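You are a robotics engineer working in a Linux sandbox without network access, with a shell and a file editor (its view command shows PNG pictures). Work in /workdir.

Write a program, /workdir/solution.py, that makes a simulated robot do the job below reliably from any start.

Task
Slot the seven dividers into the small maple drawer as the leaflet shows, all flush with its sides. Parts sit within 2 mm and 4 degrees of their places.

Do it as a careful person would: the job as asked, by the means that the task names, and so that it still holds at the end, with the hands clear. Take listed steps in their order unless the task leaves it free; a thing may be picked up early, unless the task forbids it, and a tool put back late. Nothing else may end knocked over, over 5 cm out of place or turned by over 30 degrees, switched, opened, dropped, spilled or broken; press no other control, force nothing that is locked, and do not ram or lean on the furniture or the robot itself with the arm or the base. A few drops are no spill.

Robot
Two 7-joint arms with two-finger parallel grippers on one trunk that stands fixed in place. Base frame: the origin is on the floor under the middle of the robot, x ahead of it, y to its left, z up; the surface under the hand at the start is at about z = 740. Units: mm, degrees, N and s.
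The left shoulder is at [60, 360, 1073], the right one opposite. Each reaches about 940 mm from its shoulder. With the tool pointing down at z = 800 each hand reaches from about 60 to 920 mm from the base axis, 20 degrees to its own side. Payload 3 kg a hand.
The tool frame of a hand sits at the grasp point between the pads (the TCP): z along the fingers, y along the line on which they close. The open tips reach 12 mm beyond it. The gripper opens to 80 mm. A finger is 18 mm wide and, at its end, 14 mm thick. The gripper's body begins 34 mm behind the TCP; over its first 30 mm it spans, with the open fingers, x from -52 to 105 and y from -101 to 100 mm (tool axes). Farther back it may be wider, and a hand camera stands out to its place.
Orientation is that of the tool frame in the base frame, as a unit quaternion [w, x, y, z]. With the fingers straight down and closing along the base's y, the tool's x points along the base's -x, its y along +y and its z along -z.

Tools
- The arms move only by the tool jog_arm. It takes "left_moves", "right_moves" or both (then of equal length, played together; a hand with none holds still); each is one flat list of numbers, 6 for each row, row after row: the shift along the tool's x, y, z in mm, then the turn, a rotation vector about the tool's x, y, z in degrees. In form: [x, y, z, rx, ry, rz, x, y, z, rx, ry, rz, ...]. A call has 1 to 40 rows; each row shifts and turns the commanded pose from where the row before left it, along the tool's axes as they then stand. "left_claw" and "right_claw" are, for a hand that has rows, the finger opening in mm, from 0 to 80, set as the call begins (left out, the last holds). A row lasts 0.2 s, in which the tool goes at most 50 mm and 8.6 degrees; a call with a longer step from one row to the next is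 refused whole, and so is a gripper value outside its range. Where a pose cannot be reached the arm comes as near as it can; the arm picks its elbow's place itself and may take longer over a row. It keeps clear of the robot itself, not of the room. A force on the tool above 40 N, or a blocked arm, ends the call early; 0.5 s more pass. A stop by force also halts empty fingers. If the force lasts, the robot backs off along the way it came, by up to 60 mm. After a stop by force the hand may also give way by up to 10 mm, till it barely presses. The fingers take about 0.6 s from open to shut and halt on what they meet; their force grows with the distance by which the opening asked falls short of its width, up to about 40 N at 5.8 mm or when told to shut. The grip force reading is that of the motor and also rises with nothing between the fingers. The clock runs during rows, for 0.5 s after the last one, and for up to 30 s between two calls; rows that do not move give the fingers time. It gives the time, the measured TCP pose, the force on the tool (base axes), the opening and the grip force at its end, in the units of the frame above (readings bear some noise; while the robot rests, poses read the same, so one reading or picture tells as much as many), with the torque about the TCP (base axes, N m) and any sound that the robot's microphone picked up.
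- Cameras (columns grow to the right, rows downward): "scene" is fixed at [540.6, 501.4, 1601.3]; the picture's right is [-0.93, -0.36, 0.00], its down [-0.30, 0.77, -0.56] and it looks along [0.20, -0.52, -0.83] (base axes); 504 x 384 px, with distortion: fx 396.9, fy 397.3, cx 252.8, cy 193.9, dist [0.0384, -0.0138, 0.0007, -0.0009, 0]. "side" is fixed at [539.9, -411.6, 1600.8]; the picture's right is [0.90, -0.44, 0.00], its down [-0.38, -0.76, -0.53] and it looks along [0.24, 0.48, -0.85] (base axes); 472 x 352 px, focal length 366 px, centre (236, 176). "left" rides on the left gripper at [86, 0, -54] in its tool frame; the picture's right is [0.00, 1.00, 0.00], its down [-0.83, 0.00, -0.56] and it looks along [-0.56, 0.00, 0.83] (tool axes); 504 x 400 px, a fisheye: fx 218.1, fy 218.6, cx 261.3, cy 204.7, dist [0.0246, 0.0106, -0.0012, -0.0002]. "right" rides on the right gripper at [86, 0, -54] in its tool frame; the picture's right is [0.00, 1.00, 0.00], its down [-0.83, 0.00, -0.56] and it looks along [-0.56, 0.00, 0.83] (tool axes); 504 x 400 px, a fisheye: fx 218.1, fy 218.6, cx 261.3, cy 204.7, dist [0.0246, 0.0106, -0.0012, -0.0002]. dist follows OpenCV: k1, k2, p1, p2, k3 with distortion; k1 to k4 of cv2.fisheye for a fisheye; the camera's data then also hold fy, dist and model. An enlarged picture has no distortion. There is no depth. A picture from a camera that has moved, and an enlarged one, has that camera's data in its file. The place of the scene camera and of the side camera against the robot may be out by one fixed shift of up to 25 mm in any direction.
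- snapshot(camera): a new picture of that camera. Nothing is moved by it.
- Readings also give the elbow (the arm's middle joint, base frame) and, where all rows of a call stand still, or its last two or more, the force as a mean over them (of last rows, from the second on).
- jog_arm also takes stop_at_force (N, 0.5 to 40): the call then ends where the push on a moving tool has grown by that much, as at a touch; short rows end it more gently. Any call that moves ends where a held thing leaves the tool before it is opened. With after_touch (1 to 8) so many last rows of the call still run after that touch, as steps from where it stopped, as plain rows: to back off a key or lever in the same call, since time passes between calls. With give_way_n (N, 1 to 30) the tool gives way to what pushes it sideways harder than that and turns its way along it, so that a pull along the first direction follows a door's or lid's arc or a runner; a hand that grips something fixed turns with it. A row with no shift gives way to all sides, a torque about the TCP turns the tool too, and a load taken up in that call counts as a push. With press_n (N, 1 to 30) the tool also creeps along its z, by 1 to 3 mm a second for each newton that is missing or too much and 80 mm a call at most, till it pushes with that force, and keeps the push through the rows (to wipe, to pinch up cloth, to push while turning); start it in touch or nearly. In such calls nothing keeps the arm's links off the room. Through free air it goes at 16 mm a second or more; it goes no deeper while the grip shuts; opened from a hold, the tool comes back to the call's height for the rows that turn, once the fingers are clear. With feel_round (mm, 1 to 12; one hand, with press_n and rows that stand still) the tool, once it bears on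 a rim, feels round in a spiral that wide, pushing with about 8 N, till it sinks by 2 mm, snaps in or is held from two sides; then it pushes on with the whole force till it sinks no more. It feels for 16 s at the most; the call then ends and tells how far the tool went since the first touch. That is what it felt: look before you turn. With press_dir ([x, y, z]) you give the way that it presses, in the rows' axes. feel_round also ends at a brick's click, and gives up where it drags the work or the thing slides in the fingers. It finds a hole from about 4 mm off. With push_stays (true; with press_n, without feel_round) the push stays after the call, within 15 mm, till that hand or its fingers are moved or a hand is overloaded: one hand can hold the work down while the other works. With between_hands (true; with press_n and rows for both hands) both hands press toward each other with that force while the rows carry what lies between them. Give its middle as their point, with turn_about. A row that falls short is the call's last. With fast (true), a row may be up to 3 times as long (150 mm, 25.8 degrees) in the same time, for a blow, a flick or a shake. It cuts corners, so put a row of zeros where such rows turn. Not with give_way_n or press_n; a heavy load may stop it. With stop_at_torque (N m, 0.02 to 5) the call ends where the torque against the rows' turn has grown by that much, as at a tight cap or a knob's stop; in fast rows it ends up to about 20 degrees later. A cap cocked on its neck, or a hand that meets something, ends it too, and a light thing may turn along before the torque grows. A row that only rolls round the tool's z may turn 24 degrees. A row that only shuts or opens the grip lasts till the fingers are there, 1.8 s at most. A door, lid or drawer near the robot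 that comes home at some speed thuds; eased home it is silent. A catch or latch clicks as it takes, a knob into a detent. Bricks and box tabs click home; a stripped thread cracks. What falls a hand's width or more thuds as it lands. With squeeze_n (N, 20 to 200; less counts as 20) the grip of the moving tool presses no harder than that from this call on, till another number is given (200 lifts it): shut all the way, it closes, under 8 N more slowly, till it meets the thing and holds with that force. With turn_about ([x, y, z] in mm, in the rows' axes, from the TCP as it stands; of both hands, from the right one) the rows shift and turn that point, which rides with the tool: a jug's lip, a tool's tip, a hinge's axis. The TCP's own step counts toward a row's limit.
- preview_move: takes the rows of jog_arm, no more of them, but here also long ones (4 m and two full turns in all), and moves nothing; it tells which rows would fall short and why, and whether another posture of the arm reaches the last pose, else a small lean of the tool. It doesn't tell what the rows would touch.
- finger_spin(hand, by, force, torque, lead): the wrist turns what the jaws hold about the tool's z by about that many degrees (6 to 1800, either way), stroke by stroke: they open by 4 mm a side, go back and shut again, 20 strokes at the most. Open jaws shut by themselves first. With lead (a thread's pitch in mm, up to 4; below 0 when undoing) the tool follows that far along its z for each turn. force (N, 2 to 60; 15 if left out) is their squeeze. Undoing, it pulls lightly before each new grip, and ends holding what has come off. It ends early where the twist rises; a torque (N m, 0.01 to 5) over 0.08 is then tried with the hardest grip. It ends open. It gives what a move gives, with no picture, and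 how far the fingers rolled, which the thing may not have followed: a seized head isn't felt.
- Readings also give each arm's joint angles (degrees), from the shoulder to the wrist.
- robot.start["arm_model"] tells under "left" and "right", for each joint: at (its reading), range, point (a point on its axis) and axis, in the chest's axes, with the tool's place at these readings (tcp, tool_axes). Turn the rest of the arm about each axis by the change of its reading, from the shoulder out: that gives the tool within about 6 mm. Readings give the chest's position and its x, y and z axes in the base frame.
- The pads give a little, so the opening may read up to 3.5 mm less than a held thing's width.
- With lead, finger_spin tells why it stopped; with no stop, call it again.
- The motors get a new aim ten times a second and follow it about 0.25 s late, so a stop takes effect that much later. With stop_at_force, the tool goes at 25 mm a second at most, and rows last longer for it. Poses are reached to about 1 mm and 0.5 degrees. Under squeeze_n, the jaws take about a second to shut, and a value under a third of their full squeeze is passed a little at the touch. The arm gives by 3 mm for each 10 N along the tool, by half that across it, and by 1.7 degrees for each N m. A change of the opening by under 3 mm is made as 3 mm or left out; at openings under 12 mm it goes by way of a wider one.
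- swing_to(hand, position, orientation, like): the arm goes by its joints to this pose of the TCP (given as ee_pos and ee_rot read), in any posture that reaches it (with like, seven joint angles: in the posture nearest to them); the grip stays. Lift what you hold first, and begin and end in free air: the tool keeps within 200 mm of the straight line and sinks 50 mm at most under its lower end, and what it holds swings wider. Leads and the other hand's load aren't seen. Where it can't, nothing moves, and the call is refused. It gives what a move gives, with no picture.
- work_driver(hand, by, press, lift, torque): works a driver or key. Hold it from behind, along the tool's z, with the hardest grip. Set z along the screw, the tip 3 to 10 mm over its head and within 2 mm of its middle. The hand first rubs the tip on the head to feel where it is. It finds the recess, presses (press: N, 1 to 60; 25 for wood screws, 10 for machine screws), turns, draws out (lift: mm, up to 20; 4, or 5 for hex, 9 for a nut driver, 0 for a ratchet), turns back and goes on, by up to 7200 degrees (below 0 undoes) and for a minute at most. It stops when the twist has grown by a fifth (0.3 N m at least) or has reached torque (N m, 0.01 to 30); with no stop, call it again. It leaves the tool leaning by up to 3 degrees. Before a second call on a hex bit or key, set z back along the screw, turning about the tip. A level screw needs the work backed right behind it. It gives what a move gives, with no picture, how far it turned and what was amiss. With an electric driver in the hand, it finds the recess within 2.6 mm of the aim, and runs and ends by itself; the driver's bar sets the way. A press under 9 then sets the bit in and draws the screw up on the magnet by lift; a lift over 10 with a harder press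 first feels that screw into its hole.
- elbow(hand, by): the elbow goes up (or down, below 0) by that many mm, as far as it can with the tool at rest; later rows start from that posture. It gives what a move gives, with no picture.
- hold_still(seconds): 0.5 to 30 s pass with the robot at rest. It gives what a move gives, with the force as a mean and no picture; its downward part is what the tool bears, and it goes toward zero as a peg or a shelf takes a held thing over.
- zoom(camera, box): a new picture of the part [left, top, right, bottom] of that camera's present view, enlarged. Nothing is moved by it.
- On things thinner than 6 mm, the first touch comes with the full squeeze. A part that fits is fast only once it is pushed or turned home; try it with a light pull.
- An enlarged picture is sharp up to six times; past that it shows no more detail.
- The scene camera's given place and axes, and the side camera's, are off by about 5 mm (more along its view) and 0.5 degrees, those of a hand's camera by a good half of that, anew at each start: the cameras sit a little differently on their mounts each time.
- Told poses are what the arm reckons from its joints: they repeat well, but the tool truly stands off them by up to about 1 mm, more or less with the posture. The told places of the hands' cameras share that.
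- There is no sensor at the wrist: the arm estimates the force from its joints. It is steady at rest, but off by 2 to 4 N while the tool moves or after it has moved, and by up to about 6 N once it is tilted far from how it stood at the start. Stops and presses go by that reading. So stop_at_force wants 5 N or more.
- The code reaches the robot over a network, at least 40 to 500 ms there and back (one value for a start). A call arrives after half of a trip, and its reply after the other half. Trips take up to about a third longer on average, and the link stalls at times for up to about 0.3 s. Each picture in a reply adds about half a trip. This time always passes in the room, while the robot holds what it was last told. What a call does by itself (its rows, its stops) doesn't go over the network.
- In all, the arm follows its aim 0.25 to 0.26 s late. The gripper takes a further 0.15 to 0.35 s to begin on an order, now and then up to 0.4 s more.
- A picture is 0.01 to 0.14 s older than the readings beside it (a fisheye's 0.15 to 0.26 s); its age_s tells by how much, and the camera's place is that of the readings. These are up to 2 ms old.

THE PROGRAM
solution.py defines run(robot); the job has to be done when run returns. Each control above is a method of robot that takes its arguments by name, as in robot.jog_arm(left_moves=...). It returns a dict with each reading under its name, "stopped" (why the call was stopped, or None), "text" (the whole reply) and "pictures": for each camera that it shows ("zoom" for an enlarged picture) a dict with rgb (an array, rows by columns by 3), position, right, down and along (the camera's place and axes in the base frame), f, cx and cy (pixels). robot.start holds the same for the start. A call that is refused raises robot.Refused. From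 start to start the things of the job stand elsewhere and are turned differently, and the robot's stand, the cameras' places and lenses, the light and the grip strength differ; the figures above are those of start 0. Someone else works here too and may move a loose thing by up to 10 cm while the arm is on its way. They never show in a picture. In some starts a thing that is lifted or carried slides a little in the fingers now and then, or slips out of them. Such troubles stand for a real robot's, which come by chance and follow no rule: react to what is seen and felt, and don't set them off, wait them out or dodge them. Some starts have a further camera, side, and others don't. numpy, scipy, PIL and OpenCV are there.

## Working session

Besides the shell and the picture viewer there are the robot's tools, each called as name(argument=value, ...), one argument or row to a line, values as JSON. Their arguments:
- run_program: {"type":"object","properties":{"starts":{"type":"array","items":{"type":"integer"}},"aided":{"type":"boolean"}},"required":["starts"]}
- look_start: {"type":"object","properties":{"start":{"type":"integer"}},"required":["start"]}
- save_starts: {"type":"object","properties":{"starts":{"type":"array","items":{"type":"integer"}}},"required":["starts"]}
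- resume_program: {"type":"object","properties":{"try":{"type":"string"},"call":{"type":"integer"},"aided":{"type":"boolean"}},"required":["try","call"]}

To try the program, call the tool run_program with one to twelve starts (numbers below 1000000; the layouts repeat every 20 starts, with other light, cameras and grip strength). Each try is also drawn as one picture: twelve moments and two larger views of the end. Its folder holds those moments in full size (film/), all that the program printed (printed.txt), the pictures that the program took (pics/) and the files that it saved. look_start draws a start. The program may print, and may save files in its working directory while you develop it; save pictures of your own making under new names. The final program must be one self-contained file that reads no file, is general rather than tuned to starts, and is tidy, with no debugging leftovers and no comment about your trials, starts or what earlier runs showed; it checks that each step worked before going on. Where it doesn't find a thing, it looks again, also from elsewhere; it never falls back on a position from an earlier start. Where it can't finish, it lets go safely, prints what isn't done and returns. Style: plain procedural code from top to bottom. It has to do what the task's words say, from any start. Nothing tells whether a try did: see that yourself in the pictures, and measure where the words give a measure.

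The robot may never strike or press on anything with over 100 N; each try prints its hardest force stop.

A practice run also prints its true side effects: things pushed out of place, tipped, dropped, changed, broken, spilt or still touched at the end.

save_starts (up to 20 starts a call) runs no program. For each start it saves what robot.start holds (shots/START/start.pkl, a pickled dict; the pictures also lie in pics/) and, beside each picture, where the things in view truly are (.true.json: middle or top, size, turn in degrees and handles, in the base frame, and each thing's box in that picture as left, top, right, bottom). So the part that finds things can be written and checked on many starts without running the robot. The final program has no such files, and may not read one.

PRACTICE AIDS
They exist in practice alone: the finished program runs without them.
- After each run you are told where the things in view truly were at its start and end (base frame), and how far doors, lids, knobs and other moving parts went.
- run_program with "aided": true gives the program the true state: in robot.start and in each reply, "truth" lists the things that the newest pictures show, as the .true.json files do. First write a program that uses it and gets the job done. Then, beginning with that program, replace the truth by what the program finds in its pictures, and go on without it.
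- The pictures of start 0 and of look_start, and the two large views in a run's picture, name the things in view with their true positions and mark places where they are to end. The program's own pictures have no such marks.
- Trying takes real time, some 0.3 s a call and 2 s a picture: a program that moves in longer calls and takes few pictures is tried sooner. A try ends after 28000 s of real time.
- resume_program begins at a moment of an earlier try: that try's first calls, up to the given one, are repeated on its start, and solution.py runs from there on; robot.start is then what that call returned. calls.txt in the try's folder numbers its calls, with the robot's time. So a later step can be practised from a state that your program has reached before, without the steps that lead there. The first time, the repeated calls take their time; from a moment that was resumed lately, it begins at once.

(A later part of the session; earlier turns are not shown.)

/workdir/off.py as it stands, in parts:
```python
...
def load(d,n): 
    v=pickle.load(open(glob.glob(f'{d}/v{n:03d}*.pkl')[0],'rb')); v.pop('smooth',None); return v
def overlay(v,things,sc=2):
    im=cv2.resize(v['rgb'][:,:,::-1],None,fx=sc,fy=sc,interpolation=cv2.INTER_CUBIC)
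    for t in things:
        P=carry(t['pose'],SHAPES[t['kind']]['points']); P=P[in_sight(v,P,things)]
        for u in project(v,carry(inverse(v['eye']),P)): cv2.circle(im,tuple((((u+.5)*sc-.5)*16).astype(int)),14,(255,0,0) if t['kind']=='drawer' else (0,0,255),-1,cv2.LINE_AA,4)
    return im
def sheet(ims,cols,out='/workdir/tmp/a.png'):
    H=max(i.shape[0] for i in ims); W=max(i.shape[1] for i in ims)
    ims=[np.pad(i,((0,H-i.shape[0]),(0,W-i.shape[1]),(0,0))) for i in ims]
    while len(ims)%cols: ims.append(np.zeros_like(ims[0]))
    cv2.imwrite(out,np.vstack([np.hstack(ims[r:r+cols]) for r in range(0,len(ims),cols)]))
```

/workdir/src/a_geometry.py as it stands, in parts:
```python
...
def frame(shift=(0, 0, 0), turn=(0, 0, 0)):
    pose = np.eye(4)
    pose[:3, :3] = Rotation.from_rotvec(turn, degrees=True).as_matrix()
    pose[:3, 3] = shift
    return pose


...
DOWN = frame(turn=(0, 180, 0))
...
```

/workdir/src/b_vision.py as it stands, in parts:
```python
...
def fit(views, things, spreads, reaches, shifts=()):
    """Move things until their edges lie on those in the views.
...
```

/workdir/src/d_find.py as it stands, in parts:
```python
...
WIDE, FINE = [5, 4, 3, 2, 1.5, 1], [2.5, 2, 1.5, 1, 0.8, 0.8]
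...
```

```bash
cd /workdir; cat src/c_motion.py src/d_find.py src/dev.py src/x2.py
```

```text
# ---------------------------------------------------------------- the arms and their cameras

SHOULDER = {"left": np.array([60.0, 360.0]), "right": np.array([60.0, -360.0])}
SIDE = {"left": 1, "right": -1}
STILL = [0.0] * 6


def reading(job, hand, name):
    return np.array(job["reply"][f"{hand}_{name}"], float)


def tool_pose(job, hand):
    pose = np.eye(4)
    pose[:3, :3] = Rotation.from_quat(np.roll(reading(job, hand, "ee_rot"), -1)).as_matrix()
    pose[:3, 3] = reading(job, hand, "ee_pos")
    return pose


def stretch(hand, spot):
    return float(np.linalg.norm(np.asarray(spot)[:2] - SHOULDER[hand]))


def within_reach(hand, spot, limit):
    spot = np.array(spot, float)
    spot[:2] = SHOULDER[hand] + (spot[:2] - SHOULDER[hand]) * min(1, limit / stretch(hand, spot))
    return spot


def bearing(hand, pose):
    x, y = pose[:2, 3] - SHOULDER[hand]
    return float(np.degrees(np.arctan2(y, x)))


def wrist_turn(hand, pose):
    """How far the wrist is turned from the middle of its range with the tool hanging at this pose."""
    return wrap(heading(pose @ DOWN) - bearing(hand, pose) + 45 * SIDE[hand])


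def rows_between(hand, start, goal, step):
    """Rows along a straight line that turn the wrist the way its range allows."""
    yaw = wrist_turn(hand, goal) - wrist_turn(hand, start) + bearing(hand, goal) - bearing(hand, start)
    rest = twist(inverse(level((0, 0, 0), yaw) @ start) @ goal)[3:]
    shift = goal[:3, 3] - start[:3, 3]
    need = max(np.linalg.norm(shift) / step, (abs(yaw) + np.linalg.norm(rest)) / 8.0)
    pace = np.ones(max(1, int(np.ceil(need))))
    if need > 2:
        pace = np.r_[0.5, pace[1:], 0.5]
    rows, last = [], start
    for share in np.cumsum(pace) / pace.sum():
        pose = level((0, 0, 0), share * yaw) @ start @ frame(turn=share * rest)
        pose[:3, 3] = start[:3, 3] + share * shift
        rows.append(twist(inverse(last) @ pose).tolist())
        last = pose
    return rows


def jog(job, hand, rows, claw=None, **options):
    """Play rows on one hand; returns why it was stopped, or None."""
    for first in range(0, len(rows), 40):
        if claw is not None:
            options[f"{hand}_claw"] = float(claw)
        options[f"{hand}_moves"] = [float(v) for row in rows[first:first + 40] for v in row]
        job["reply"] = job["robot"].jog_arm(**options)
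        if job["reply"]["stopped"]:
            break
    return job["reply"]["stopped"]


def move(job, hand, *goals, step=40.0, rest=1, **options):
    poses = [tool_pose(job, hand), *goals]
    rows = [row for a, b in zip(poses, poses[1:]) for row in rows_between(hand, a, b, step)]
    return jog(job, hand, rows + [STILL] * rest, **options)


def raised(pose, by):
    return frame((0, 0, by)) @ pose


def take_view(job, hand, box=None):
    """A picture of a hand's camera, or an enlarged part of it, with the corrected place of its eye."""
    if box is None:
        view = dict(job["robot"].snapshot(camera=hand)["pictures"][hand])
    else:
        view = dict(job["robot"].zoom(camera=hand, box=[int(round(v)) for v in box])["pictures"]["zoom"])
    told = camera_pose(view)
    view.update(hand=hand, eye=told @ job["lens_fix"][hand], tool=told @ inverse(job["mount"][hand]),
                grippers=[(tool_pose(job, h), gripper_boxes(reading(job, h, "grip_width"), h != hand)) for h in HANDS])
    return view


def close_up(job, view, spots, margin):
    """An enlarged picture of the part of a view that holds the given spots."""
    pixels = project(view, carry(inverse(view["eye"]), spots))
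    size = np.array(view["rgb"].shape[1::-1])
    pixels = np.clip(pixels, 0, size)
    half = min(np.ptp(pixels, axis=0).max() / 2 + margin, 130)
    middle = np.clip((pixels.min(0) + pixels.max(0)) / 2, half, size - half)
    return take_view(job, view["hand"], np.r_[middle - half, middle + half])


# ---------------------------------------------------------------- finding the things

LOOSE = [6, 6, 6, 0.6, 0.6, 2]
RESTING = [2, 2, 1.5, 0.15, 0.15, 0.7]
STANDING = [1.5, 1.5, 1.0, 1.0, 0.15, 0.7]
JITTER = [0.25, 0.25, 0.25, 0.04, 0.04, 0.04]
WIDE, FINE = [5, 4, 3, 2, 1.5, 1], [2.5, 2, 1.5, 1, 0.8, 0.8]


def search_drawer(view, middle, radius, yaws, heights):
    """The drawer in one view, with no trust in the place of the camera."""
    tries = []
    for z in heights:
        for x, y, yaw in candidates([view], layers_of([("drawer", np.eye(4))], z), middle, radius, yaws, 3 if radius > 50 else 2, 3):
            tries.append({"kind": "drawer", "pose": level((x, y, z), yaw)})
            fit([view], tries[-1:], [LOOSE], WIDE)
    return max(tries, key=lambda t: t["match"] * min(1, t["seen"] / 500))


def park(job, hand):
    here = tool_pose(job, hand)
    away = level((430, 470 * SIDE[hand], job["table"] + 270)) @ DOWN
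    move(job, hand, raised(here, max(0, job["table"] + 190 - here[2, 3])), away, step=48, rest=0)


def survey_pose(job, hand):
    return level((600, 200 * SIDE[hand], job["table"] + 300)) @ DOWN


def calibrate(job, hand):
    """Find where the hand's camera truly sits by looking at the drawer from several sides."""
    side, rim = SIDE[hand], job["table"] + RIM_OVER_TABLE
    move(job, hand, survey_pose(job, hand), rest=2)
    views = [take_view(job, hand)]
    sightings = [search_drawer(views[0], (700, 50), 330, np.arange(-180, 180, 2.5), [rim])]
    middle, yaw = sightings[0]["pose"][:3, 3], heading(sightings[0]["pose"])
    for turn, tilt, x, y, z in ((0, -30, -90, 40, 120), (0, 22, -20, 60, 150), (-75, 0, -20, 90, 140), (75, 0, -20, 20, 140)):
        spot = within_reach(hand, middle + (x, y * side, z), 730)
        move(job, hand, level(spot, turn * side) @ frame(turn=(0, tilt, 0)) @ DOWN, rest=2)
        views.append(take_view(job, hand))
        sightings.append(search_drawer(views[-1], middle, 22, yaw + np.array([-1, 0, 1]), middle[2] + np.array([-4, 4])))
    print([(round(s["match"], 2), s["seen"]) for s in sightings])
    pairs = [(v, s) for v, s in zip(views, sightings) if s["match"] > 0.6]
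    corners = np.array(list(itertools.product((-120, 120), (-120, 120), (0,))), float)

    def misfit(x):
        fix, drawer = frame(x[:3], x[3:6]), sightings[0]["pose"] @ frame(x[6:9], x[9:])
        gaps = [carry(v["eye"] @ fix @ inverse(v["eye"]) @ s["pose"], corners) - carry(drawer, corners) for v, s in pairs]
        return np.r_[np.ravel(gaps), x[:6] / [5, 5, 10, 0.5, 0.5, 0.5]]

    x = least_squares(misfit, np.zeros(12), loss="soft_l1", f_scale=0.5).x
    drawer = {"kind": "drawer", "pose": sightings[0]["pose"] @ frame(x[6:9], x[9:])}
    for view in views:
        view["eye"] = view["eye"] @ frame(x[:3], x[3:6])
    tot = fit(views, [drawer], [[3, 3, 3, 0.3, 0.3, 1]], FINE, [(views, [3, 3, 3, 0.2, 0.2, 0.2])] + [([v], JITTER) for v in views])
    job["lens_fix"][hand] = frame(x[:3], x[3:6]) @ frame(tot[1, :3], tot[1, 3:])
    print(hand, "fix", x[:6], twist(job["lens_fix"][hand]), "drawer", twist(drawer["pose"]), drawer["match"], abs(tot[2:]).max(0))
    job["drawer"] = drawer
    return views


def search_rack(job, side, views):
    parts = [("board", np.eye(4))] + [(kind, level((x, y, 0))) for kind, x, y in RACKS[side]]
    z = job["drawer"]["pose"][2, 3] - RIM_OVER_TABLE + RACK_OVER_TABLE
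    middle = job["drawer"]["pose"][:2, 3] + (0, 300 * SIDE[side])
    tries = []
    for x, y, yaw in candidates(views, layers_of(parts, z), middle, 220, np.arange(-40, 41, 2.0), 2.5, 3):
        things = [{"kind": kind, "pose": level((x, y, z), yaw) @ pose, "rack": side} for kind, pose in parts]
        fit([dict(v) for v in views], things + [job["drawer"]], [STANDING] * len(parts), WIDE[2:])
        tries.append(things)
    best = max(tries, key=lambda things: np.mean([t["match"] for t in things]))
    print(side, [(t["kind"], twist(t["pose"])[[0, 1, 2, 5]], round(t["match"], 2)) for t in best])
    return best


# ---- development only
import pickle as _pk
_take_view = take_view
_count = [0]
def take_view(job, hand, box=None, name=None):
    v = _take_view(job, hand, box); _count[0] += 1
    _pk.dump(v, open(f"v{_count[0]:03d}{'_'+name if name else ''}.pkl", "wb"))
    return v
np.set_printoptions(precision=2, suppress=True, linewidth=170)
def show(job, hand, tag=''):
    r = job['reply']
    print(f"{tag} t={r['t']} pos {reading(job,hand,'ee_pos')} rot {twist(tool_pose(job,hand)@DOWN)[3:]} F {np.array(r.get(hand+'_mean force', r[hand+'_contact_force']))} T {reading(job,hand,'ft_torque')} w {r[hand+'_grip_width']} g {r[hand+'_grip_force']} stop {r['stopped']}")
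def new_job(robot):
    job = {"robot": robot, "reply": robot.start, "lens_fix": {h: np.eye(4) for h in HANDS}}
    job["mount"] = {h: inverse(tool_pose(job, h)) @ camera_pose(robot.start["pictures"][h]) for h in HANDS}
    return job
DEPTH=6
def hang(pose): return level(pose[:3,3],heading(pose))
def gaps(place,part):
    rel=inverse(place)@part['pose']; L=HALF_LENGTH[part['kind']]
    e=carry(rel,[[-L,0,-55],[L,0,-55]]); return f"x {e[:,0].mean():.2f} y {e[0,1]:.2f} {e[1,1]:.2f} z {e[0,2]:.2f} {e[1,2]:.2f} roll {twist(rel)[3]:.2f}"
def settle(job,h,goal):
    now=tool_pose(job,h); a=raised(goal,2.5)
    jog(job,h,[twist(inverse(now)@a).tolist(),STILL,twist(inverse(a)@goal).tolist(),STILL,STILL])
def run(robot):
    job=new_job(robot); job['table']=740
    park(job,'right'); racks={}
    for h in HANDS:
        views=calibrate(job,h); racks[h]=search_rack(job,h,views[:1]); park(job,h)
    things=[job['drawer']]+racks['left']+racks['right']; drawer=job['drawer']; L,R=racks['left'],racks['right']
    placed=[]
    for h,part,(px,py,pyaw),flip in (('left',L[1],(51,0,-90),0),('left',L[2],(0,45,0),0),('right',R[2],(0,-45,0),0),('right',R[1],(-51,0,90),0),('left',L[3],(0,82.25,-90),0),('right',R[3],(0,-82.25,90),0),('right',R[4],(88.25,0,0),0)):
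        o='left' if h=='right' else 'right'; print('=====',h,part['kind']); others=[t for t in things if t is not part]; HL=HALF_LENGTH[part['kind']]
        grip=hang(part['pose'])@frame((0,0,-DEPTH))@DOWN
        move(job,h,raised(grip,120),raised(grip,59),claw=36,rest=2)
        v=take_view(job,h,name='above'); z=close_up(job,v,carry(part['pose'],[[-min(HL,100),0,0],[HL,0,0]]),10)
        old=part['pose']; fit([v,z],[part]+others,[STANDING],FINE); print('pre',twist(inverse(old)@part['pose']),round(part['match'],2),part['doubt'])
        grip=hang(part['pose'])@frame((0,0,-DEPTH))@DOWN
        move(job,h,raised(grip,10),grip,step=20); settle(job,h,grip)
        jog(job,h,[STILL],claw=0); jog(job,h,[STILL]*2)
        v=take_view(job,h,name='shut'); inhand=inverse(v['tool']@DOWN)@part['pose']; print('expected in hand',twist(inhand),job['reply'][h+'_grip_width'],job['reply'][h+'_grip_force'])
        e=twist(inhand); e[[1,3,5]]=0; inhand=frame(e[:3],e[3:])
        move(job,h,raised(tool_pose(job,h),25),step=8,rest=0)
        place=drawer['pose']@level((px,py,0),pyaw); goal=raised(place,58)@inverse(inhand)@DOWN
        move(job,h,raised(tool_pose(job,h),85),raised(goal,45),goal,rest=2)
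        c=drawer['pose'][:3,3]; az=35*SIDE[h]
        move(job,o,level(c+(0,0,0),az)@frame((-255,0,110))@frame(turn=(0,-32,0))@DOWN,rest=2); show(job,o,'obs')
        for it in range(4):
            v=take_view(job,h,name='hover'); part['pose']=v['tool']@DOWN@inhand
            V=[v,take_view(job,h,[165,5,355,195]),take_view(job,h,[175,170,345,340])] if it==0 else [v]
            sp=[[3,1,3,.05,2,.5]] if it==0 else [[.01]*6]
            fit(V,[part,drawer]+placed+[t for t in others if t is not drawer and not any(t is p for p in placed)],sp+[RESTING]+[[1,1,1,.5,.2,.4]]*len(placed),FINE)
            place=drawer['pose']@level((px,py,0),pyaw)
            if it==0:
                print('free in hand',twist(inverse(v['tool']@DOWN)@part['pose']),round(part['match'],2),part['doubt'])
                ov=take_view(job,o,name='obs'); O=[ov]+[close_up(job,ov,carry(place,[[s*HL,0,0],[s*HL,0,55]]),18) for s in ((-1,1) if HL>50 else (0,))]
                p2,d2=dict(part),dict(drawer); V2=[dict(x) for x in V]
                fit(V2+O,[p2,d2]+placed,[[3,1,3,2,2,.5],RESTING],[3,2.5]+FINE,[(O,[2,2,2,.3,.3,.3])])
                print('obs  in hand',twist(inverse(v['tool']@DOWN)@p2['pose']),round(p2['match'],2),p2['doubt'],'|',gaps(d2['pose']@level((px,py,0),pyaw),p2))
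                part['pose']=place@inverse(d2['pose']@level((px,py,0),pyaw))@p2['pose']
                inhand=inverse(v['tool']@DOWN)@part['pose']
            print('  gaps',gaps(place,part),'drawer',twist(drawer['pose']),round(drawer['match'],2))
            rel=inverse(place)@part['pose']; e=carry(rel,[[-HL,0,-55],[HL,0,-55]])
            if abs(e[:,1]).max()<.17 and abs(e[:,0].mean())<.25: break
            if it<3:
                goal=raised(place,57.5)@inverse(part['pose'])@v['tool']; settle(job,h,goal@inverse(v['tool'])@tool_pose(job,h))
        park(job,o)
        z0=tool_pose(job,h)[2,3]; show(job,h,'start')
        def down(d,n=1,side=0,along=0): return [[along/n,side/n,d/n,0,0,0]]*n
        jog(job,h,down(e[:,2].mean()+3,4)+[STILL]*2); show(job,h,'probe'); sunk=z0-tool_pose(job,h)[2,3]-e[:,2].mean(); print('sunk',sunk)
        if sunk<2.3:
            jog(job,h,[STILL]*3,press_n=10,feel_round=3); show(job,h,'feel'); print(job['reply']['text'].split('\n')[0][:300],{k:v for k,v in job['reply'].items() if 'feel' in k or 'felt' in k})
        for k in range(4):
            left=tool_pose(job,h)[2,3]-(z0-e[:,2].mean()-55)
            if left<1: break
            jog(job,h,down(left+1,int(left/2.5)+1),stop_at_force=8); jog(job,h,[STILL]*2); show(job,h,f'go {left:.1f}')
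            left=tool_pose(job,h)[2,3]-(z0-e[:,2].mean()-55)
            if left>2:
                jog(job,h,[STILL]*3,press_n=10,feel_round=3); show(job,h,'feel'); print({k:v for k,v in job['reply'].items() if not k.startswith(('left_','right_','chest')) and k not in('text','truth')})
        print('left',tool_pose(job,h)[2,3]-(z0-e[:,2].mean()-55))
        jog(job,h,[STILL],claw=24); move(job,h,raised(tool_pose(job,h),70),rest=2)
        v=take_view(job,h,name='after'); part['pose']=place.copy(); placed.append(part)
        fit([v],[drawer]+placed,[RESTING]+[[1,1,2,.5,.5,.4]]*len(placed),FINE)
        print('after',gaps(drawer['pose']@level((px,py,0),pyaw),part),round(part['match'],2),twist(drawer['pose']))
        park(job,h)
```

```bash
cd /workdir; cat off.py vm.py truth.py; ls runs/006_start19 | head -100; head -80 runs/006_start19/printed.txt | cut -c1-260
```

```text
for _f in ('a_geometry','b_vision','c_motion'): exec(open(f'/workdir/src/{_f}.py').read())
import pickle,glob,time,sys
np.set_printoptions(precision=2,suppress=True,linewidth=170)
def load(d,n): 
    v=pickle.load(open(glob.glob(f'{d}/v{n:03d}*.pkl')[0],'rb')); v.pop('smooth',None); return v
def overlay(v,things,sc=2):
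    im=cv2.resize(v['rgb'][:,:,::-1],None,fx=sc,fy=sc,interpolation=cv2.INTER_CUBIC)
    for t in things:
        P=carry(t['pose'],SHAPES[t['kind']]['points']); P=P[in_sight(v,P,things)]
        for u in project(v,carry(inverse(v['eye']),P)): cv2.circle(im,tuple((((u+.5)*sc-.5)*16).astype(int)),14,(255,0,0) if t['kind']=='drawer' else (0,0,255),-1,cv2.LINE_AA,4)
    return im
def sheet(ims,cols,out='/workdir/tmp/a.png'):
    H=max(i.shape[0] for i in ims); W=max(i.shape[1] for i in ims)
    ims=[np.pad(i,((0,H-i.shape[0]),(0,W-i.shape[1]),(0,0))) for i in ims]
    while len(ims)%cols: ims.append(np.zeros_like(ims[0]))
    cv2.imwrite(out,np.vstack([np.hstack(ims[r:r+cols]) for r in range(0,len(ims),cols)]))
import sys,cv2,pickle,glob,numpy as np
# vm.py out cols scale dir n n n ...
out=sys.argv[1]; cols=int(sys.argv[2]); sc=float(sys.argv[3]); d=sys.argv[4]; ims=[]
for n in sys.argv[5:]:
    f=glob.glob(f'{d}/v{int(n):03d}*.pkl')[0]; im=pickle.load(open(f,'rb'))['rgb'][:,:,::-1]
    im=cv2.resize(im,None,fx=sc,fy=sc,interpolation=cv2.INTER_CUBIC if sc>=1 else cv2.INTER_AREA)
    cv2.putText(im,f.split('/')[-1][:-4],(4,14),0,0.45,(0,0,255),1); ims.append(im)
H=max(i.shape[0] for i in ims); W=max(i.shape[1] for i in ims)
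ims=[np.pad(i,((0,H-i.shape[0]),(0,W-i.shape[1]),(0,0))) for i in ims]
while len(ims)%cols: ims.append(np.zeros_like(ims[0]))
cv2.imwrite(out,np.vstack([np.hstack(ims[r:r+cols]) for r in range(0,len(ims),cols)]))
import json,glob,numpy as np
def truth(s):
    th={}
    for f in glob.glob(f'/workdir/shots/{s%20}/pics/*.true.json'):
        for t in json.load(open(f))['things']: th[(t['name'],tuple(t['centre']))]=t
    th=sorted(th.values(),key=lambda t:(-t['centre'][1]))
    d=[t for t in th if 'maple' in t['name']][0]; a=np.radians(d['yaw']+90)
    c=np.array(d['centre'][:2])+21.5*np.array([np.cos(a),np.sin(a)])
    return c,a,[t for t in th if t['name'].endswith('divider')],th
calls.txt
film
film.png
pics
printed.txt
solution.py
v001.pkl
v002.pkl
v003.pkl
v004.pkl
v005.pkl
v006.pkl
v007.pkl
v008.pkl
v009.pkl
v010.pkl
v011_above.pkl
v012.pkl
v013_shut.pkl
v014_hover.pkl
v015.pkl
v016.pkl
v017_obs.pkl
v018.pkl
v019.pkl
v020_hover.pkl
v021_hover.pkl
v022_hover.pkl
v023_after.pkl
v024_above.pkl
v025.pkl
v026_shut.pkl
v027_hover.pkl
v028.pkl
v029.pkl
v030_obs.pkl
v031.pkl
v032.pkl
v033_hover.pkl
v034_hover.pkl
v035_hover.pkl
v036_after.pkl
v037_above.pkl
v038.pkl
v039_shut.pkl
v040_hover.pkl
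v041.pkl
v042.pkl
v043_obs.pkl
v044.pkl
v045.pkl
v046_hover.pkl
v047_hover.pkl
v048_hover.pkl
v049_after.pkl
v050_above.pkl
v051.pkl
v052_shut.pkl
v053_hover.pkl
v054.pkl
v055.pkl
v056_obs.pkl
v057.pkl
v058.pkl
v059_hover.pkl
v060_hover.pkl
v061_hover.pkl
v062_after.pkl
v063_above.pkl
v064.pkl
v065_shut.pkl
v066_hover.pkl
v067.pkl
v068.pkl
v069_obs.pkl
v070.pkl
v071_hover.pkl
v072_hover.pkl
v073_hover.pkl
v074_after.pkl
v075_above.pkl
v076.pkl
v077_shut.pkl
v078_hover.pkl
v079.pkl
v080.pkl
v081_obs.pkl
v082.pkl
v083_hover.pkl
v084_hover.pkl
v085_hover.pkl
v086_after.pkl
v087_above.pkl
v088.pkl
v089_shut.pkl
v090_hover.pkl
v091.pkl
v092.pkl
v093_obs.pkl
v094.pkl
[(np.float64(0.75), 1118), (np.float64(0.88), 958), (np.float64(0.83), 1130), (np.float64(0.85), 1043), (np.float64(0.83), 1143)]
left fix [-2.98  2.13  7.1  -0.22 -0.22 -0.01] [-3.11  2.03  6.81 -0.29 -0.2   0.02] drawer [624.49 -10.17 803.74  -0.02  -0.02   1.33] 0.8227213662520884 [0.25 0.15 0.27 0.04 0.03 0.03]
left [('board', array([579.38, 254.91, 800.42,  -6.35]), np.float64(0.36)), ('cross up', array([572.38, 200.82, 800.82,  -6.45]), np.float64(0.63)), ('long', array([578.36, 256.13, 801.18,  -6.78]), np.float64(0.81)), ('short', array([524.97, 317.94, 801.13,  
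[(np.float64(0.79), 1137), (np.float64(0.87), 974), (np.float64(0.85), 1135), (np.float64(0.89), 1072), (np.float64(0.82), 1159)]
right fix [ 0.56 -0.21 -0.5  -0.35 -0.13 -0.04] [ 0.26 -0.32 -0.52 -0.39 -0.05 -0.18] drawer [625.11  -9.71 802.45  -0.03  -0.02   1.58] 0.833729216152019 [0.25 0.25 0.22 0.05 0.01 0.04]
right [('board', array([ 595.99, -264.91,  799.96,    0.02]), np.float64(0.71)), ('cross down', array([ 595.61, -209.92,  800.04,    0.16]), np.float64(0.87)), ('long', array([ 596.04, -265.19,  799.89,   -0.03]), np.float64(0.83)), ('short', array([ 535.76, -
===== left cross up
pre [-0.52  0.2   0.64  0.75  0.03 -0.32] 0.87 [0.27 0.04 0.31 0.17 0.14 0.03]
expected in hand [-0.4  -0.19  5.35  0.34  0.23  0.15] 8.8 20.8
obs t=77.8 pos [ 416.2 -156.2  910.9] rot [  9.79 -31.13  34.2 ] F [-0.66  1.91  1.1 ] T [-0.29 -0.27 -0.06] w 80.0 g 0.1 stop None
free in hand [-0.68 -0.46  5.58  0.   -0.25 -0.1 ] 0.91 [0.29 0.04 0.23 0.05 0.18 0.05]
obs  in hand [-0.79 -0.54  5.5   2.54  0.03 -0.13] 0.7 [0.11 0.04 0.08 0.29 0.05 0.04] | x -0.10 y 2.51 3.14 z 1.22 1.14 roll 2.43
  gaps x -0.10 y 2.51 3.14 z 1.22 1.14 roll 2.43 drawer [624.59 -10.31 803.94  -0.06  -0.14   1.4 ] 0.86
  gaps x 0.09 y -0.64 0.16 z 1.91 3.17 roll -0.12 drawer [624.8   -9.99 803.86  -0.04  -0.1    1.38] 0.87
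  gaps x -0.33 y 0.99 -0.30 z 3.10 1.64 roll 0.12 drawer [624.75  -9.9  803.72  -0.04  -0.1    1.37] 0.88
  gaps x 0.54 y -0.69 0.07 z 1.46 2.73 roll -0.18 drawer [624.82 -10.42 803.89  -0.04  -0.12   1.35] 0.87
start t=90.2 pos [675.5  -9.3 855.7] rot [ -2.41   1.65 -88.28] F [0.  0.1 0.3] T [0.   0.08 0.06] w 8.8 g 21.0 stop None
probe t=92.2 pos [675.8  -9.2 852.7] rot [ -2.28   1.78 -88.28] F [-0.74  0.48  4.33] T [0.12 0.12 0.07] w 8.8 g 20.7 stop None
sunk 0.9046496913972852
feel t=96.7 pos [676.1 -12.2 836.2] rot [  0.38   2.03 -88.21] F [-0.66 -0.54  5.62] T [0.05 0.16 0.08] w 8.8 g 20.7 stop stopped in row 3 (left hand): it sank and bears again, or is held from two sides; the commanded pose is now the measured one
t: 96.7 {}
go 37.6 t=99.8 pos [676.2 -11.6 828.7] rot [  0.25   1.9  -88.21] F [ 0.9  -0.38  0.42] T [ 0.12  0.22 -0.01] w 8.9 g 21.0 stop None
feel t=102.8 pos [675.9 -10.7 823.6] rot [  0.25   1.9  -88.53] F [-0.58  1.3   6.22] T [0.07 0.14 0.15] w 8.9 g 20.9 stop stopped in row 3 (left hand): it sank and bears again, or is held from two sides; the commanded pose is now the measured one
{'stopped': 'stopped in row 3 (left hand): it sank and bears again, or is held from two sides; the commanded pose is now the measured one', 't': 102.8, "left joints allow a turn about the tool's z of": [170.0, -190.0], 'the left tool went since the first touch
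go 25.0 t=105.4 pos [676.3 -11.  823.5] rot [  0.25   1.9  -88.53] F [ 0.91 -0.3  -0.55] T [0.03 0.16 0.12] w 8.9 g 21.0 stop None
feel t=122.8 pos [675.   -9.8 822.1] rot [  0.25   1.78 -88.53] F [-0.29 -0.16  6.95] T [-0.16  0.12 -0.26] w 8.9 g 20.9 stop None
{'stopped': None, 't': 122.8, "left joints allow a turn about the tool's z of": [170.0, -190.0], 'the left tool went since the first touch': [-1.3, 1.1, -1.7], 'pictures': {}}
go 23.5 t=125.5 pos [674.5  -8.1 822.5] rot [  0.25   1.9  -88.86] F [-0.05  1.13  0.14] T [-0.1  -0.04 -0.13] w 8.9 g 20.9 stop None
feel t=142.6 pos [672.5  -8.1 819.9] rot [  0.38   1.77 -87.56] F [-0.24 -0.82  7.06] T [ 0.2  -0.12  0.  ] w 8.9 g 21.6 stop None
{'stopped': None, 't': 142.6, "left joints allow a turn about the tool's z of": [180.0, -190.0], 'the left tool went since the first touch': [-2.5, 0.1, -2.3], 'pictures': {}}
go 21.3 t=145.3 pos [672.5  -7.9 819.8] rot [  0.51   1.52 -87.24] F [-2.25 -1.01  0.33] T [ 0.11 -0.2  -0.08] w 8.9 g 20.7 stop None
feel t=162.6 pos [672.6  -9.5 817.4] rot [  0.63   0.89 -88.05] F [-0.41  0.08  6.57] T [ 0.01 -0.05 -0.09] w 8.8 g 20.8 stop None
{'stopped': None, 't': 162.6, "left joints allow a turn about the tool's z of": [180.0, -190.0], 'the left tool went since the first touch': [-0.5, -1.3, -2.5], 'pictures': {}}
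left 18.79535030860268
after x -0.27 y 0.18 0.56 z -56.12 -57.03 roll 0.02 0.08 [624.31 -10.49 805.39  -0.28  -0.15   1.35]
===== left long
pre [-0.59 -0.05  0.96 -0.19 -0.04 -0.01] 0.96 [0.15 0.04 0.35 0.24 0.12 0.03]
expected in hand [ 0.02 -0.62  5.93 -0.61 -0.13 -0.26] 8.8 21.2
obs t=189.5 pos [ 414.8 -156.8  915.2] rot [  9.66 -30.99  34.17] F [0.55 2.36 1.18] T [-0.29 -0.11  0.06] w 80.0 g 0.1 stop None
free in hand [-0.53 -0.    5.08  0.01 -1.33 -0.39] 0.21 [0.5  0.09 0.8  0.05 0.82 0.07]
obs  in hand [ 0.36  0.18  3.91  0.74 -1.85 -0.85] 0.24 [0.2  0.07 0.27 0.13 0.14 0.04] | x 6.18 y 3.50 2.45 z 2.05 11.34 roll 0.88
  gaps x 6.18 y 3.50 2.45 z 2.05 11.34 roll 0.88 drawer [624.36 -10.53 805.13  -0.23  -0.08   1.5 ] 0.08
  gaps x 0.20 y -0.19 -1.12 z 3.44 3.01 roll 0.15 drawer [624.28 -10.7  805.36  -0.23  -0.1    1.61] 0.11
  gaps x 0.19 y -1.07 -0.59 z 2.82 1.64 roll -0.18 drawer [624.22 -10.8  805.48  -0.23  -0.09   1.73] 0.1
  gaps x -1.51 y -0.26 -1.39 z 1.47 1.70 roll 0.04 drawer [624.36 -10.84 805.39  -0.25  -0.13   1.65] 0.09
start t=201.8 pos [621.1  33.4 856.8] rot [-1.03  1.72  2.41] F [2.2 4.5 5.5] T [0.17 0.2  0.39] w 10.4 g 21.5 stop None
probe t=203.8 pos [621.6  33.8 853.7] rot [-0.92  1.72  2.41] F [3.45 5.24 6.69] T [0.26 0.22 0.48] w 10.6 g 20.7 stop None
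sunk 1.5170355453175866
feel t=220.7 pos [622.7  35.7 848.6] rot [-1.49  1.49 -2.63] F [0.9  2.7  6.08] T [ 0.23 -0.13  0.36] w 9.6 g 21.0 stop None
t: 220.7 {}
go 48.4 t=223.3 pos [622.7  36.3 848.4] rot [-1.49  1.26 -1.83] F [1.61 4.26 0.04] T [0.13 0.   0.28] w 9.3 g 21.4 stop None
feel t=240.4 pos [625.2  35.7 847.4] rot [-1.37  1.37  0.46] F [-0.14  3.26  6.55] T [0.18 0.06 0.2 ] w 9.0 g 20.4 stop None
{'stopped': None, 't': 240.4, "left joints allow a turn about the tool's z of": [270.0, -120.0], 'the left tool went since the first touch': [2.5, -0.4, -1.2], 'pictures': {}}
go 47.2 t=242.9 pos [623.3  36.3 847.1] rot [-1.49  1.49  0.11] F [-0.41  3.36 -0.77] T [ 0.2  -0.07  0.17] w 9.0 g 21.0 stop None
feel t=260.3 pos [624.8  34.3 845.7] rot [-1.6   1.37  0.57] F [-0.36  1.93  6.56] T [0.06 0.27 0.13] w 9.0 g 21.2 stop None
{'stopped': None, 't': 260.3, "left joints allow a turn about the tool's z of": [270.0, -120.0], 'the left tool went since the first touch': [0.6, -1.7, -1.3], 'pictures': {}}
go 45.5 t=262.8 pos [623.   34.3 845.8] rot [-1.6   1.37  1.03] F [ 0.03  1.05 -0.77] T [0.01 0.11 0.01] w 9.0 g 21.6 stop None
feel t=280.1 pos [623.   33.4 844.6] rot [-1.72  1.49  5.04] F [-0.44  1.79  6.54] T [ 0.25  0.03 -0.06] w 9.0 g 21.5 stop None
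{'stopped': None, 't': 280.1, "left joints allow a turn about the tool's z of": [270.0, -110.0], 'the left tool went since the first touch': [-0.4, -1.0, -1.2], 'pictures': {}}
go 44.4 t=282.7 pos [620.8  33.2 844.5] rot [-1.49  1.6   4.36] F [-0.1   2.77 -0.03] T [ 0.23 -0.02 -0.04] w 9.0 g 20.6 stop None
feel t=300.1 pos [622.9  33.2 842.9] rot [-1.61  1.49  3.78] F [0.65 1.16 6.34] T [ 0.03 -0.09 -0.14] w 9.0 g 20.5 stop None
{'stopped': None, 't': 300.1, "left joints allow a turn about the tool's z of": [270.0, -110.0], 'the left tool went since the first touch': [2.2, 0.5, -1.6], 'pictures': {}}
left 42.68296445468229
after x -0.24 y -0.02 -1.10 z -54.38 -54.53 roll -0.26 0.12 [624.15 -10.59 805.34  -0.25  -0.09   1.89]
===== right long
pre [-0.1   0.24 -0.05 -0.19 -0.02  0.02] 0.45 [0.29 0.08 0.66 0.45 0.14 0.07]
expected in hand [ -1.73  -2.02 -13.81  -1.47   0.62  -0.31] 0.0 15.4
obs t=327.5 pos [413.8 136.3 915.5] rot [ -9.67 -31.01 -33.84] F [-1.84  0.78 -1.18] T [ 0.06 -0.08  0.06] w 24.0 g 0.0 stop None
free in hand [ -1.3   -0.47 -14.05  -0.     0.69  -0.05] 0.11 [1.33 0.25 2.17 0.05 1.71 0.27]
obs  in hand [ -2.56  -0.53 -14.06   0.98   0.59   0.38] 0.16 [0.43 0.16 0.34 0.72 0.14 0.15] | x -1.05 y 1.00 1.75 z 1.94 1.12 roll 1.01
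  gaps x -1.05 y 1.00 1.75 z 1.94 1.12 roll 1.01 drawer [623.97 -10.89 805.54  -0.26  -0.15   1.97] 0.11
  gaps x -0.43 y -1.21 -0.95 z 3.33 1.99 roll -0.09 drawer [623.74 -10.76 805.79  -0.27  -0.26   2.07] 0.16
  gaps x 0.14 y 0.70 0.40 z 2.26 2.52 roll 0.12 drawer [623.56 -10.81 806.12  -0.27  -0.33   2.21] 0.15
  gaps x 0.88 y -0.30 -0.77 z 2.06 2.45 roll 0.09 drawer [623.57 -11.09 806.27  -0.24  -0.31   2.23] 0.16
start t=341.4 pos [628.  -55.8 877.9] rot [-1.15 -1.03  1.83] F [0.9 3.  0. ] T [-0.55 -0.12 -0.16] w 0.0 g 15.3 stop None
probe t=343.3 pos [628.1 -55.4 873.1] rot [-1.15 -1.03  1.83] F [0.2  2.83 1.68] T [-0.5  -0.2   0.15] w 0.0 g 15.4 stop None
sunk 2.5411506066344565
go 52.5 t=347.3 pos [628.5 -55.9 854.4] rot [-1.49 -1.03  1.83] F [-0.11  2.59  0.43] T [-0.32 -0.14  0.01] w 0.0 g 15.9 stop None
feel t=358.2 pos [627.4 -60.5 849. ] rot [-1.49 -1.49  1.95] F [-2.18  1.51  8.61] T [-0.37 -0.12 -0.21] w 0.0 g 15.6 stop stopped in row 3 (right hand): it sank and bears again, or is held from two sides; the commanded pose is now the measured one
{'stopped': 'stopped in row 3 (right hand): it sank and bears again, or is held from two sides; the commanded pose is now the measured one', 't': 358.2, "right joints allow a turn about the tool's z of": [120.0, -270.0], 'the right tool went since the first to
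```

```bash
cd /workdir; python vm.py tmp/a.png 4 0.9 runs/006_start19 13 14 15 16 17 18 19 22 23 24 25 26; head -70 runs/006_start19/calls.txt | cut -c1-200
```

```text
1 2.1 s jog_arm
2 3.6 s jog_arm
3 3.9 s snapshot
4 8.8 s jog_arm
5 9.0 s snapshot
6 12.8 s jog_arm
7 13.0 s snapshot
8 17.6 s jog_arm
9 17.8 s snapshot
10 23.6 s jog_arm
11 23.9 s snapshot
12 28.7 s jog_arm
13 31.9 s jog_arm
14 32.1 s snapshot
15 36.7 s jog_arm
16 37.0 s snapshot
17 40.8 s jog_arm
18 41.0 s snapshot
19 45.6 s jog_arm
20 45.9 s snapshot
21 51.7 s jog_arm
22 51.9 s snapshot
23 57.2 s jog_arm
24 60.6 s jog_arm
25 60.9 s snapshot
26 61.2 s zoom
27 63.3 s jog_arm
28 65.1 s jog_arm
29 66.6 s jog_arm
30 67.8 s jog_arm
31 68.0 s snapshot
32 69.9 s jog_arm
33 74.6 s jog_arm
34 77.8 s jog_arm
35 78.0 s snapshot
36 78.4 s zoom
37 78.8 s zoom
38 79.4 s snapshot
39 79.8 s zoom
40 80.1 s zoom
41 82.3 s jog_arm
42 82.6 s snapshot
43 84.6 s jog_arm
44 84.8 s snapshot
45 86.8 s jog_arm
46 87.0 s snapshot
47 90.2 s jog_arm
48 92.2 s jog_arm
49 96.7 s jog_arm
50 98.7 s jog_arm
51 99.8 s jog_arm
52 102.8 s jog_arm
53 104.2 s jog_arm
54 105.4 s jog_arm
55 122.8 s jog_arm
56 124.3 s jog_arm
57 125.5 s jog_arm
58 142.6 s jog_arm
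59 144.1 s jog_arm
60 145.3 s jog_arm
61 162.6 s jog_arm
62 164.4 s jog_arm
63 165.9 s jog_arm
64 166.2 s snapshot
65 170.1 s jog_arm
66 173.3 s jog_arm
67 173.5 s snapshot
68 173.9 s zoom
69 176.0 s jog_arm
70 177.8 s jog_arm
```

View /workdir/tmp/a.png

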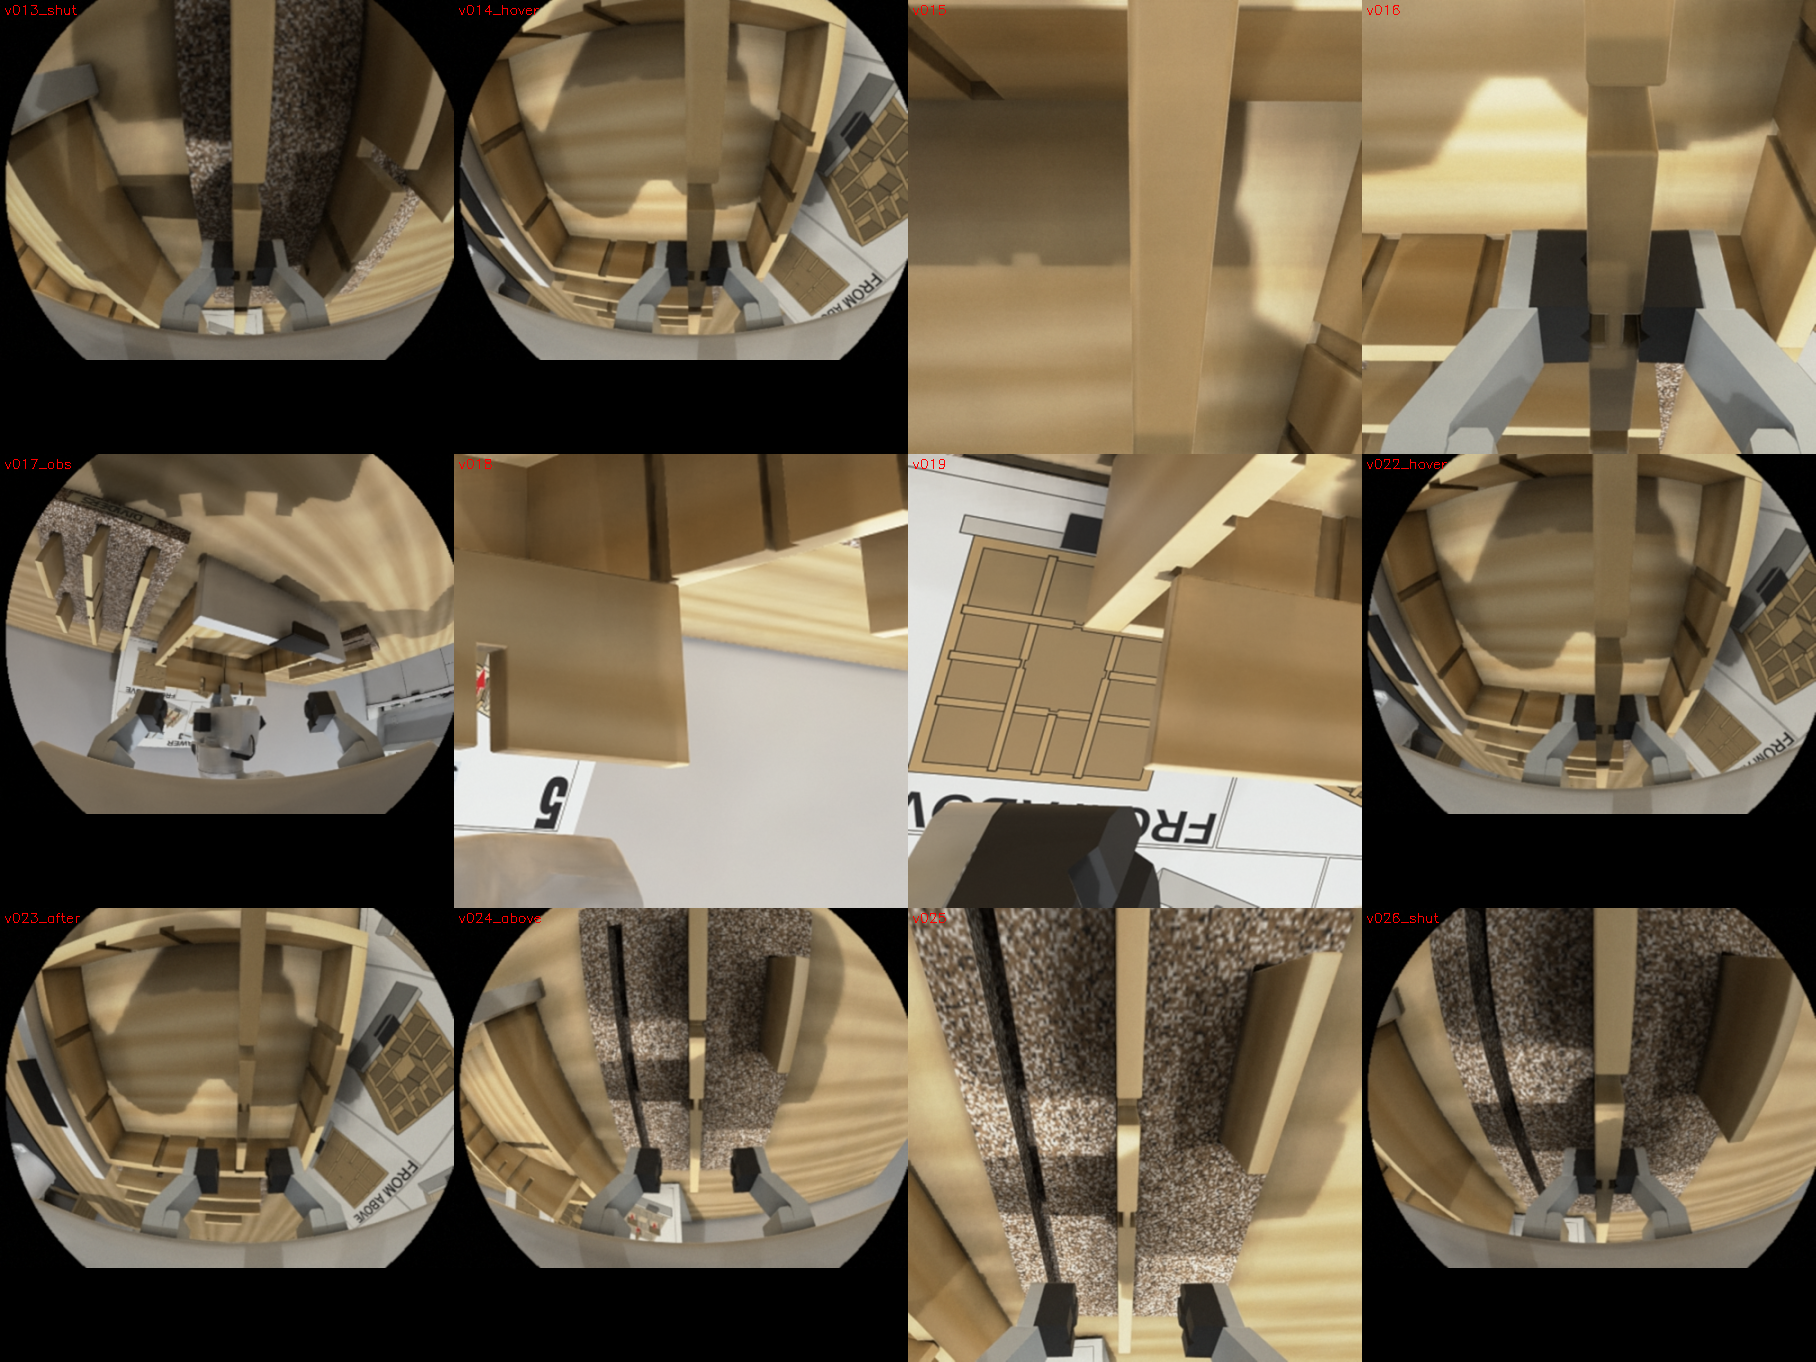

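```bash
cd /workdir; cat > t_obs.py <<'E'
from off import *
exec(open('src/d_find.py').read())
d='runs/006_start19'
v,z1,z2,o,o1,o2=[load(d,n) for n in (14,15,16,17,18,19)]
drawer={'kind':'drawer','pose':frame((624.59,-10.31,803.94),(-0.06,-0.14,1.4))}
part={'kind':'cross up','pose':v['tool']@DOWN@frame((-0.68,-0.46,5.58),(0,-.25,-.1))}
O=[o,o1,o2]
print(fit(O,[dict(drawer),part],[[.01]*6],[3,2.5]+FINE,[(O,[2,2,2,.3,.3,.3])]))
sheet([overlay(x,[part,drawer],1.8) for x in (o1,o2,z1,z2)],2)
E
python t_obs.py
```

```text
[[ 0.   -0.   -0.    0.   -0.    0.  ]
 [ 0.62  0.27 -0.84  0.02 -0.27  0.07]]
```

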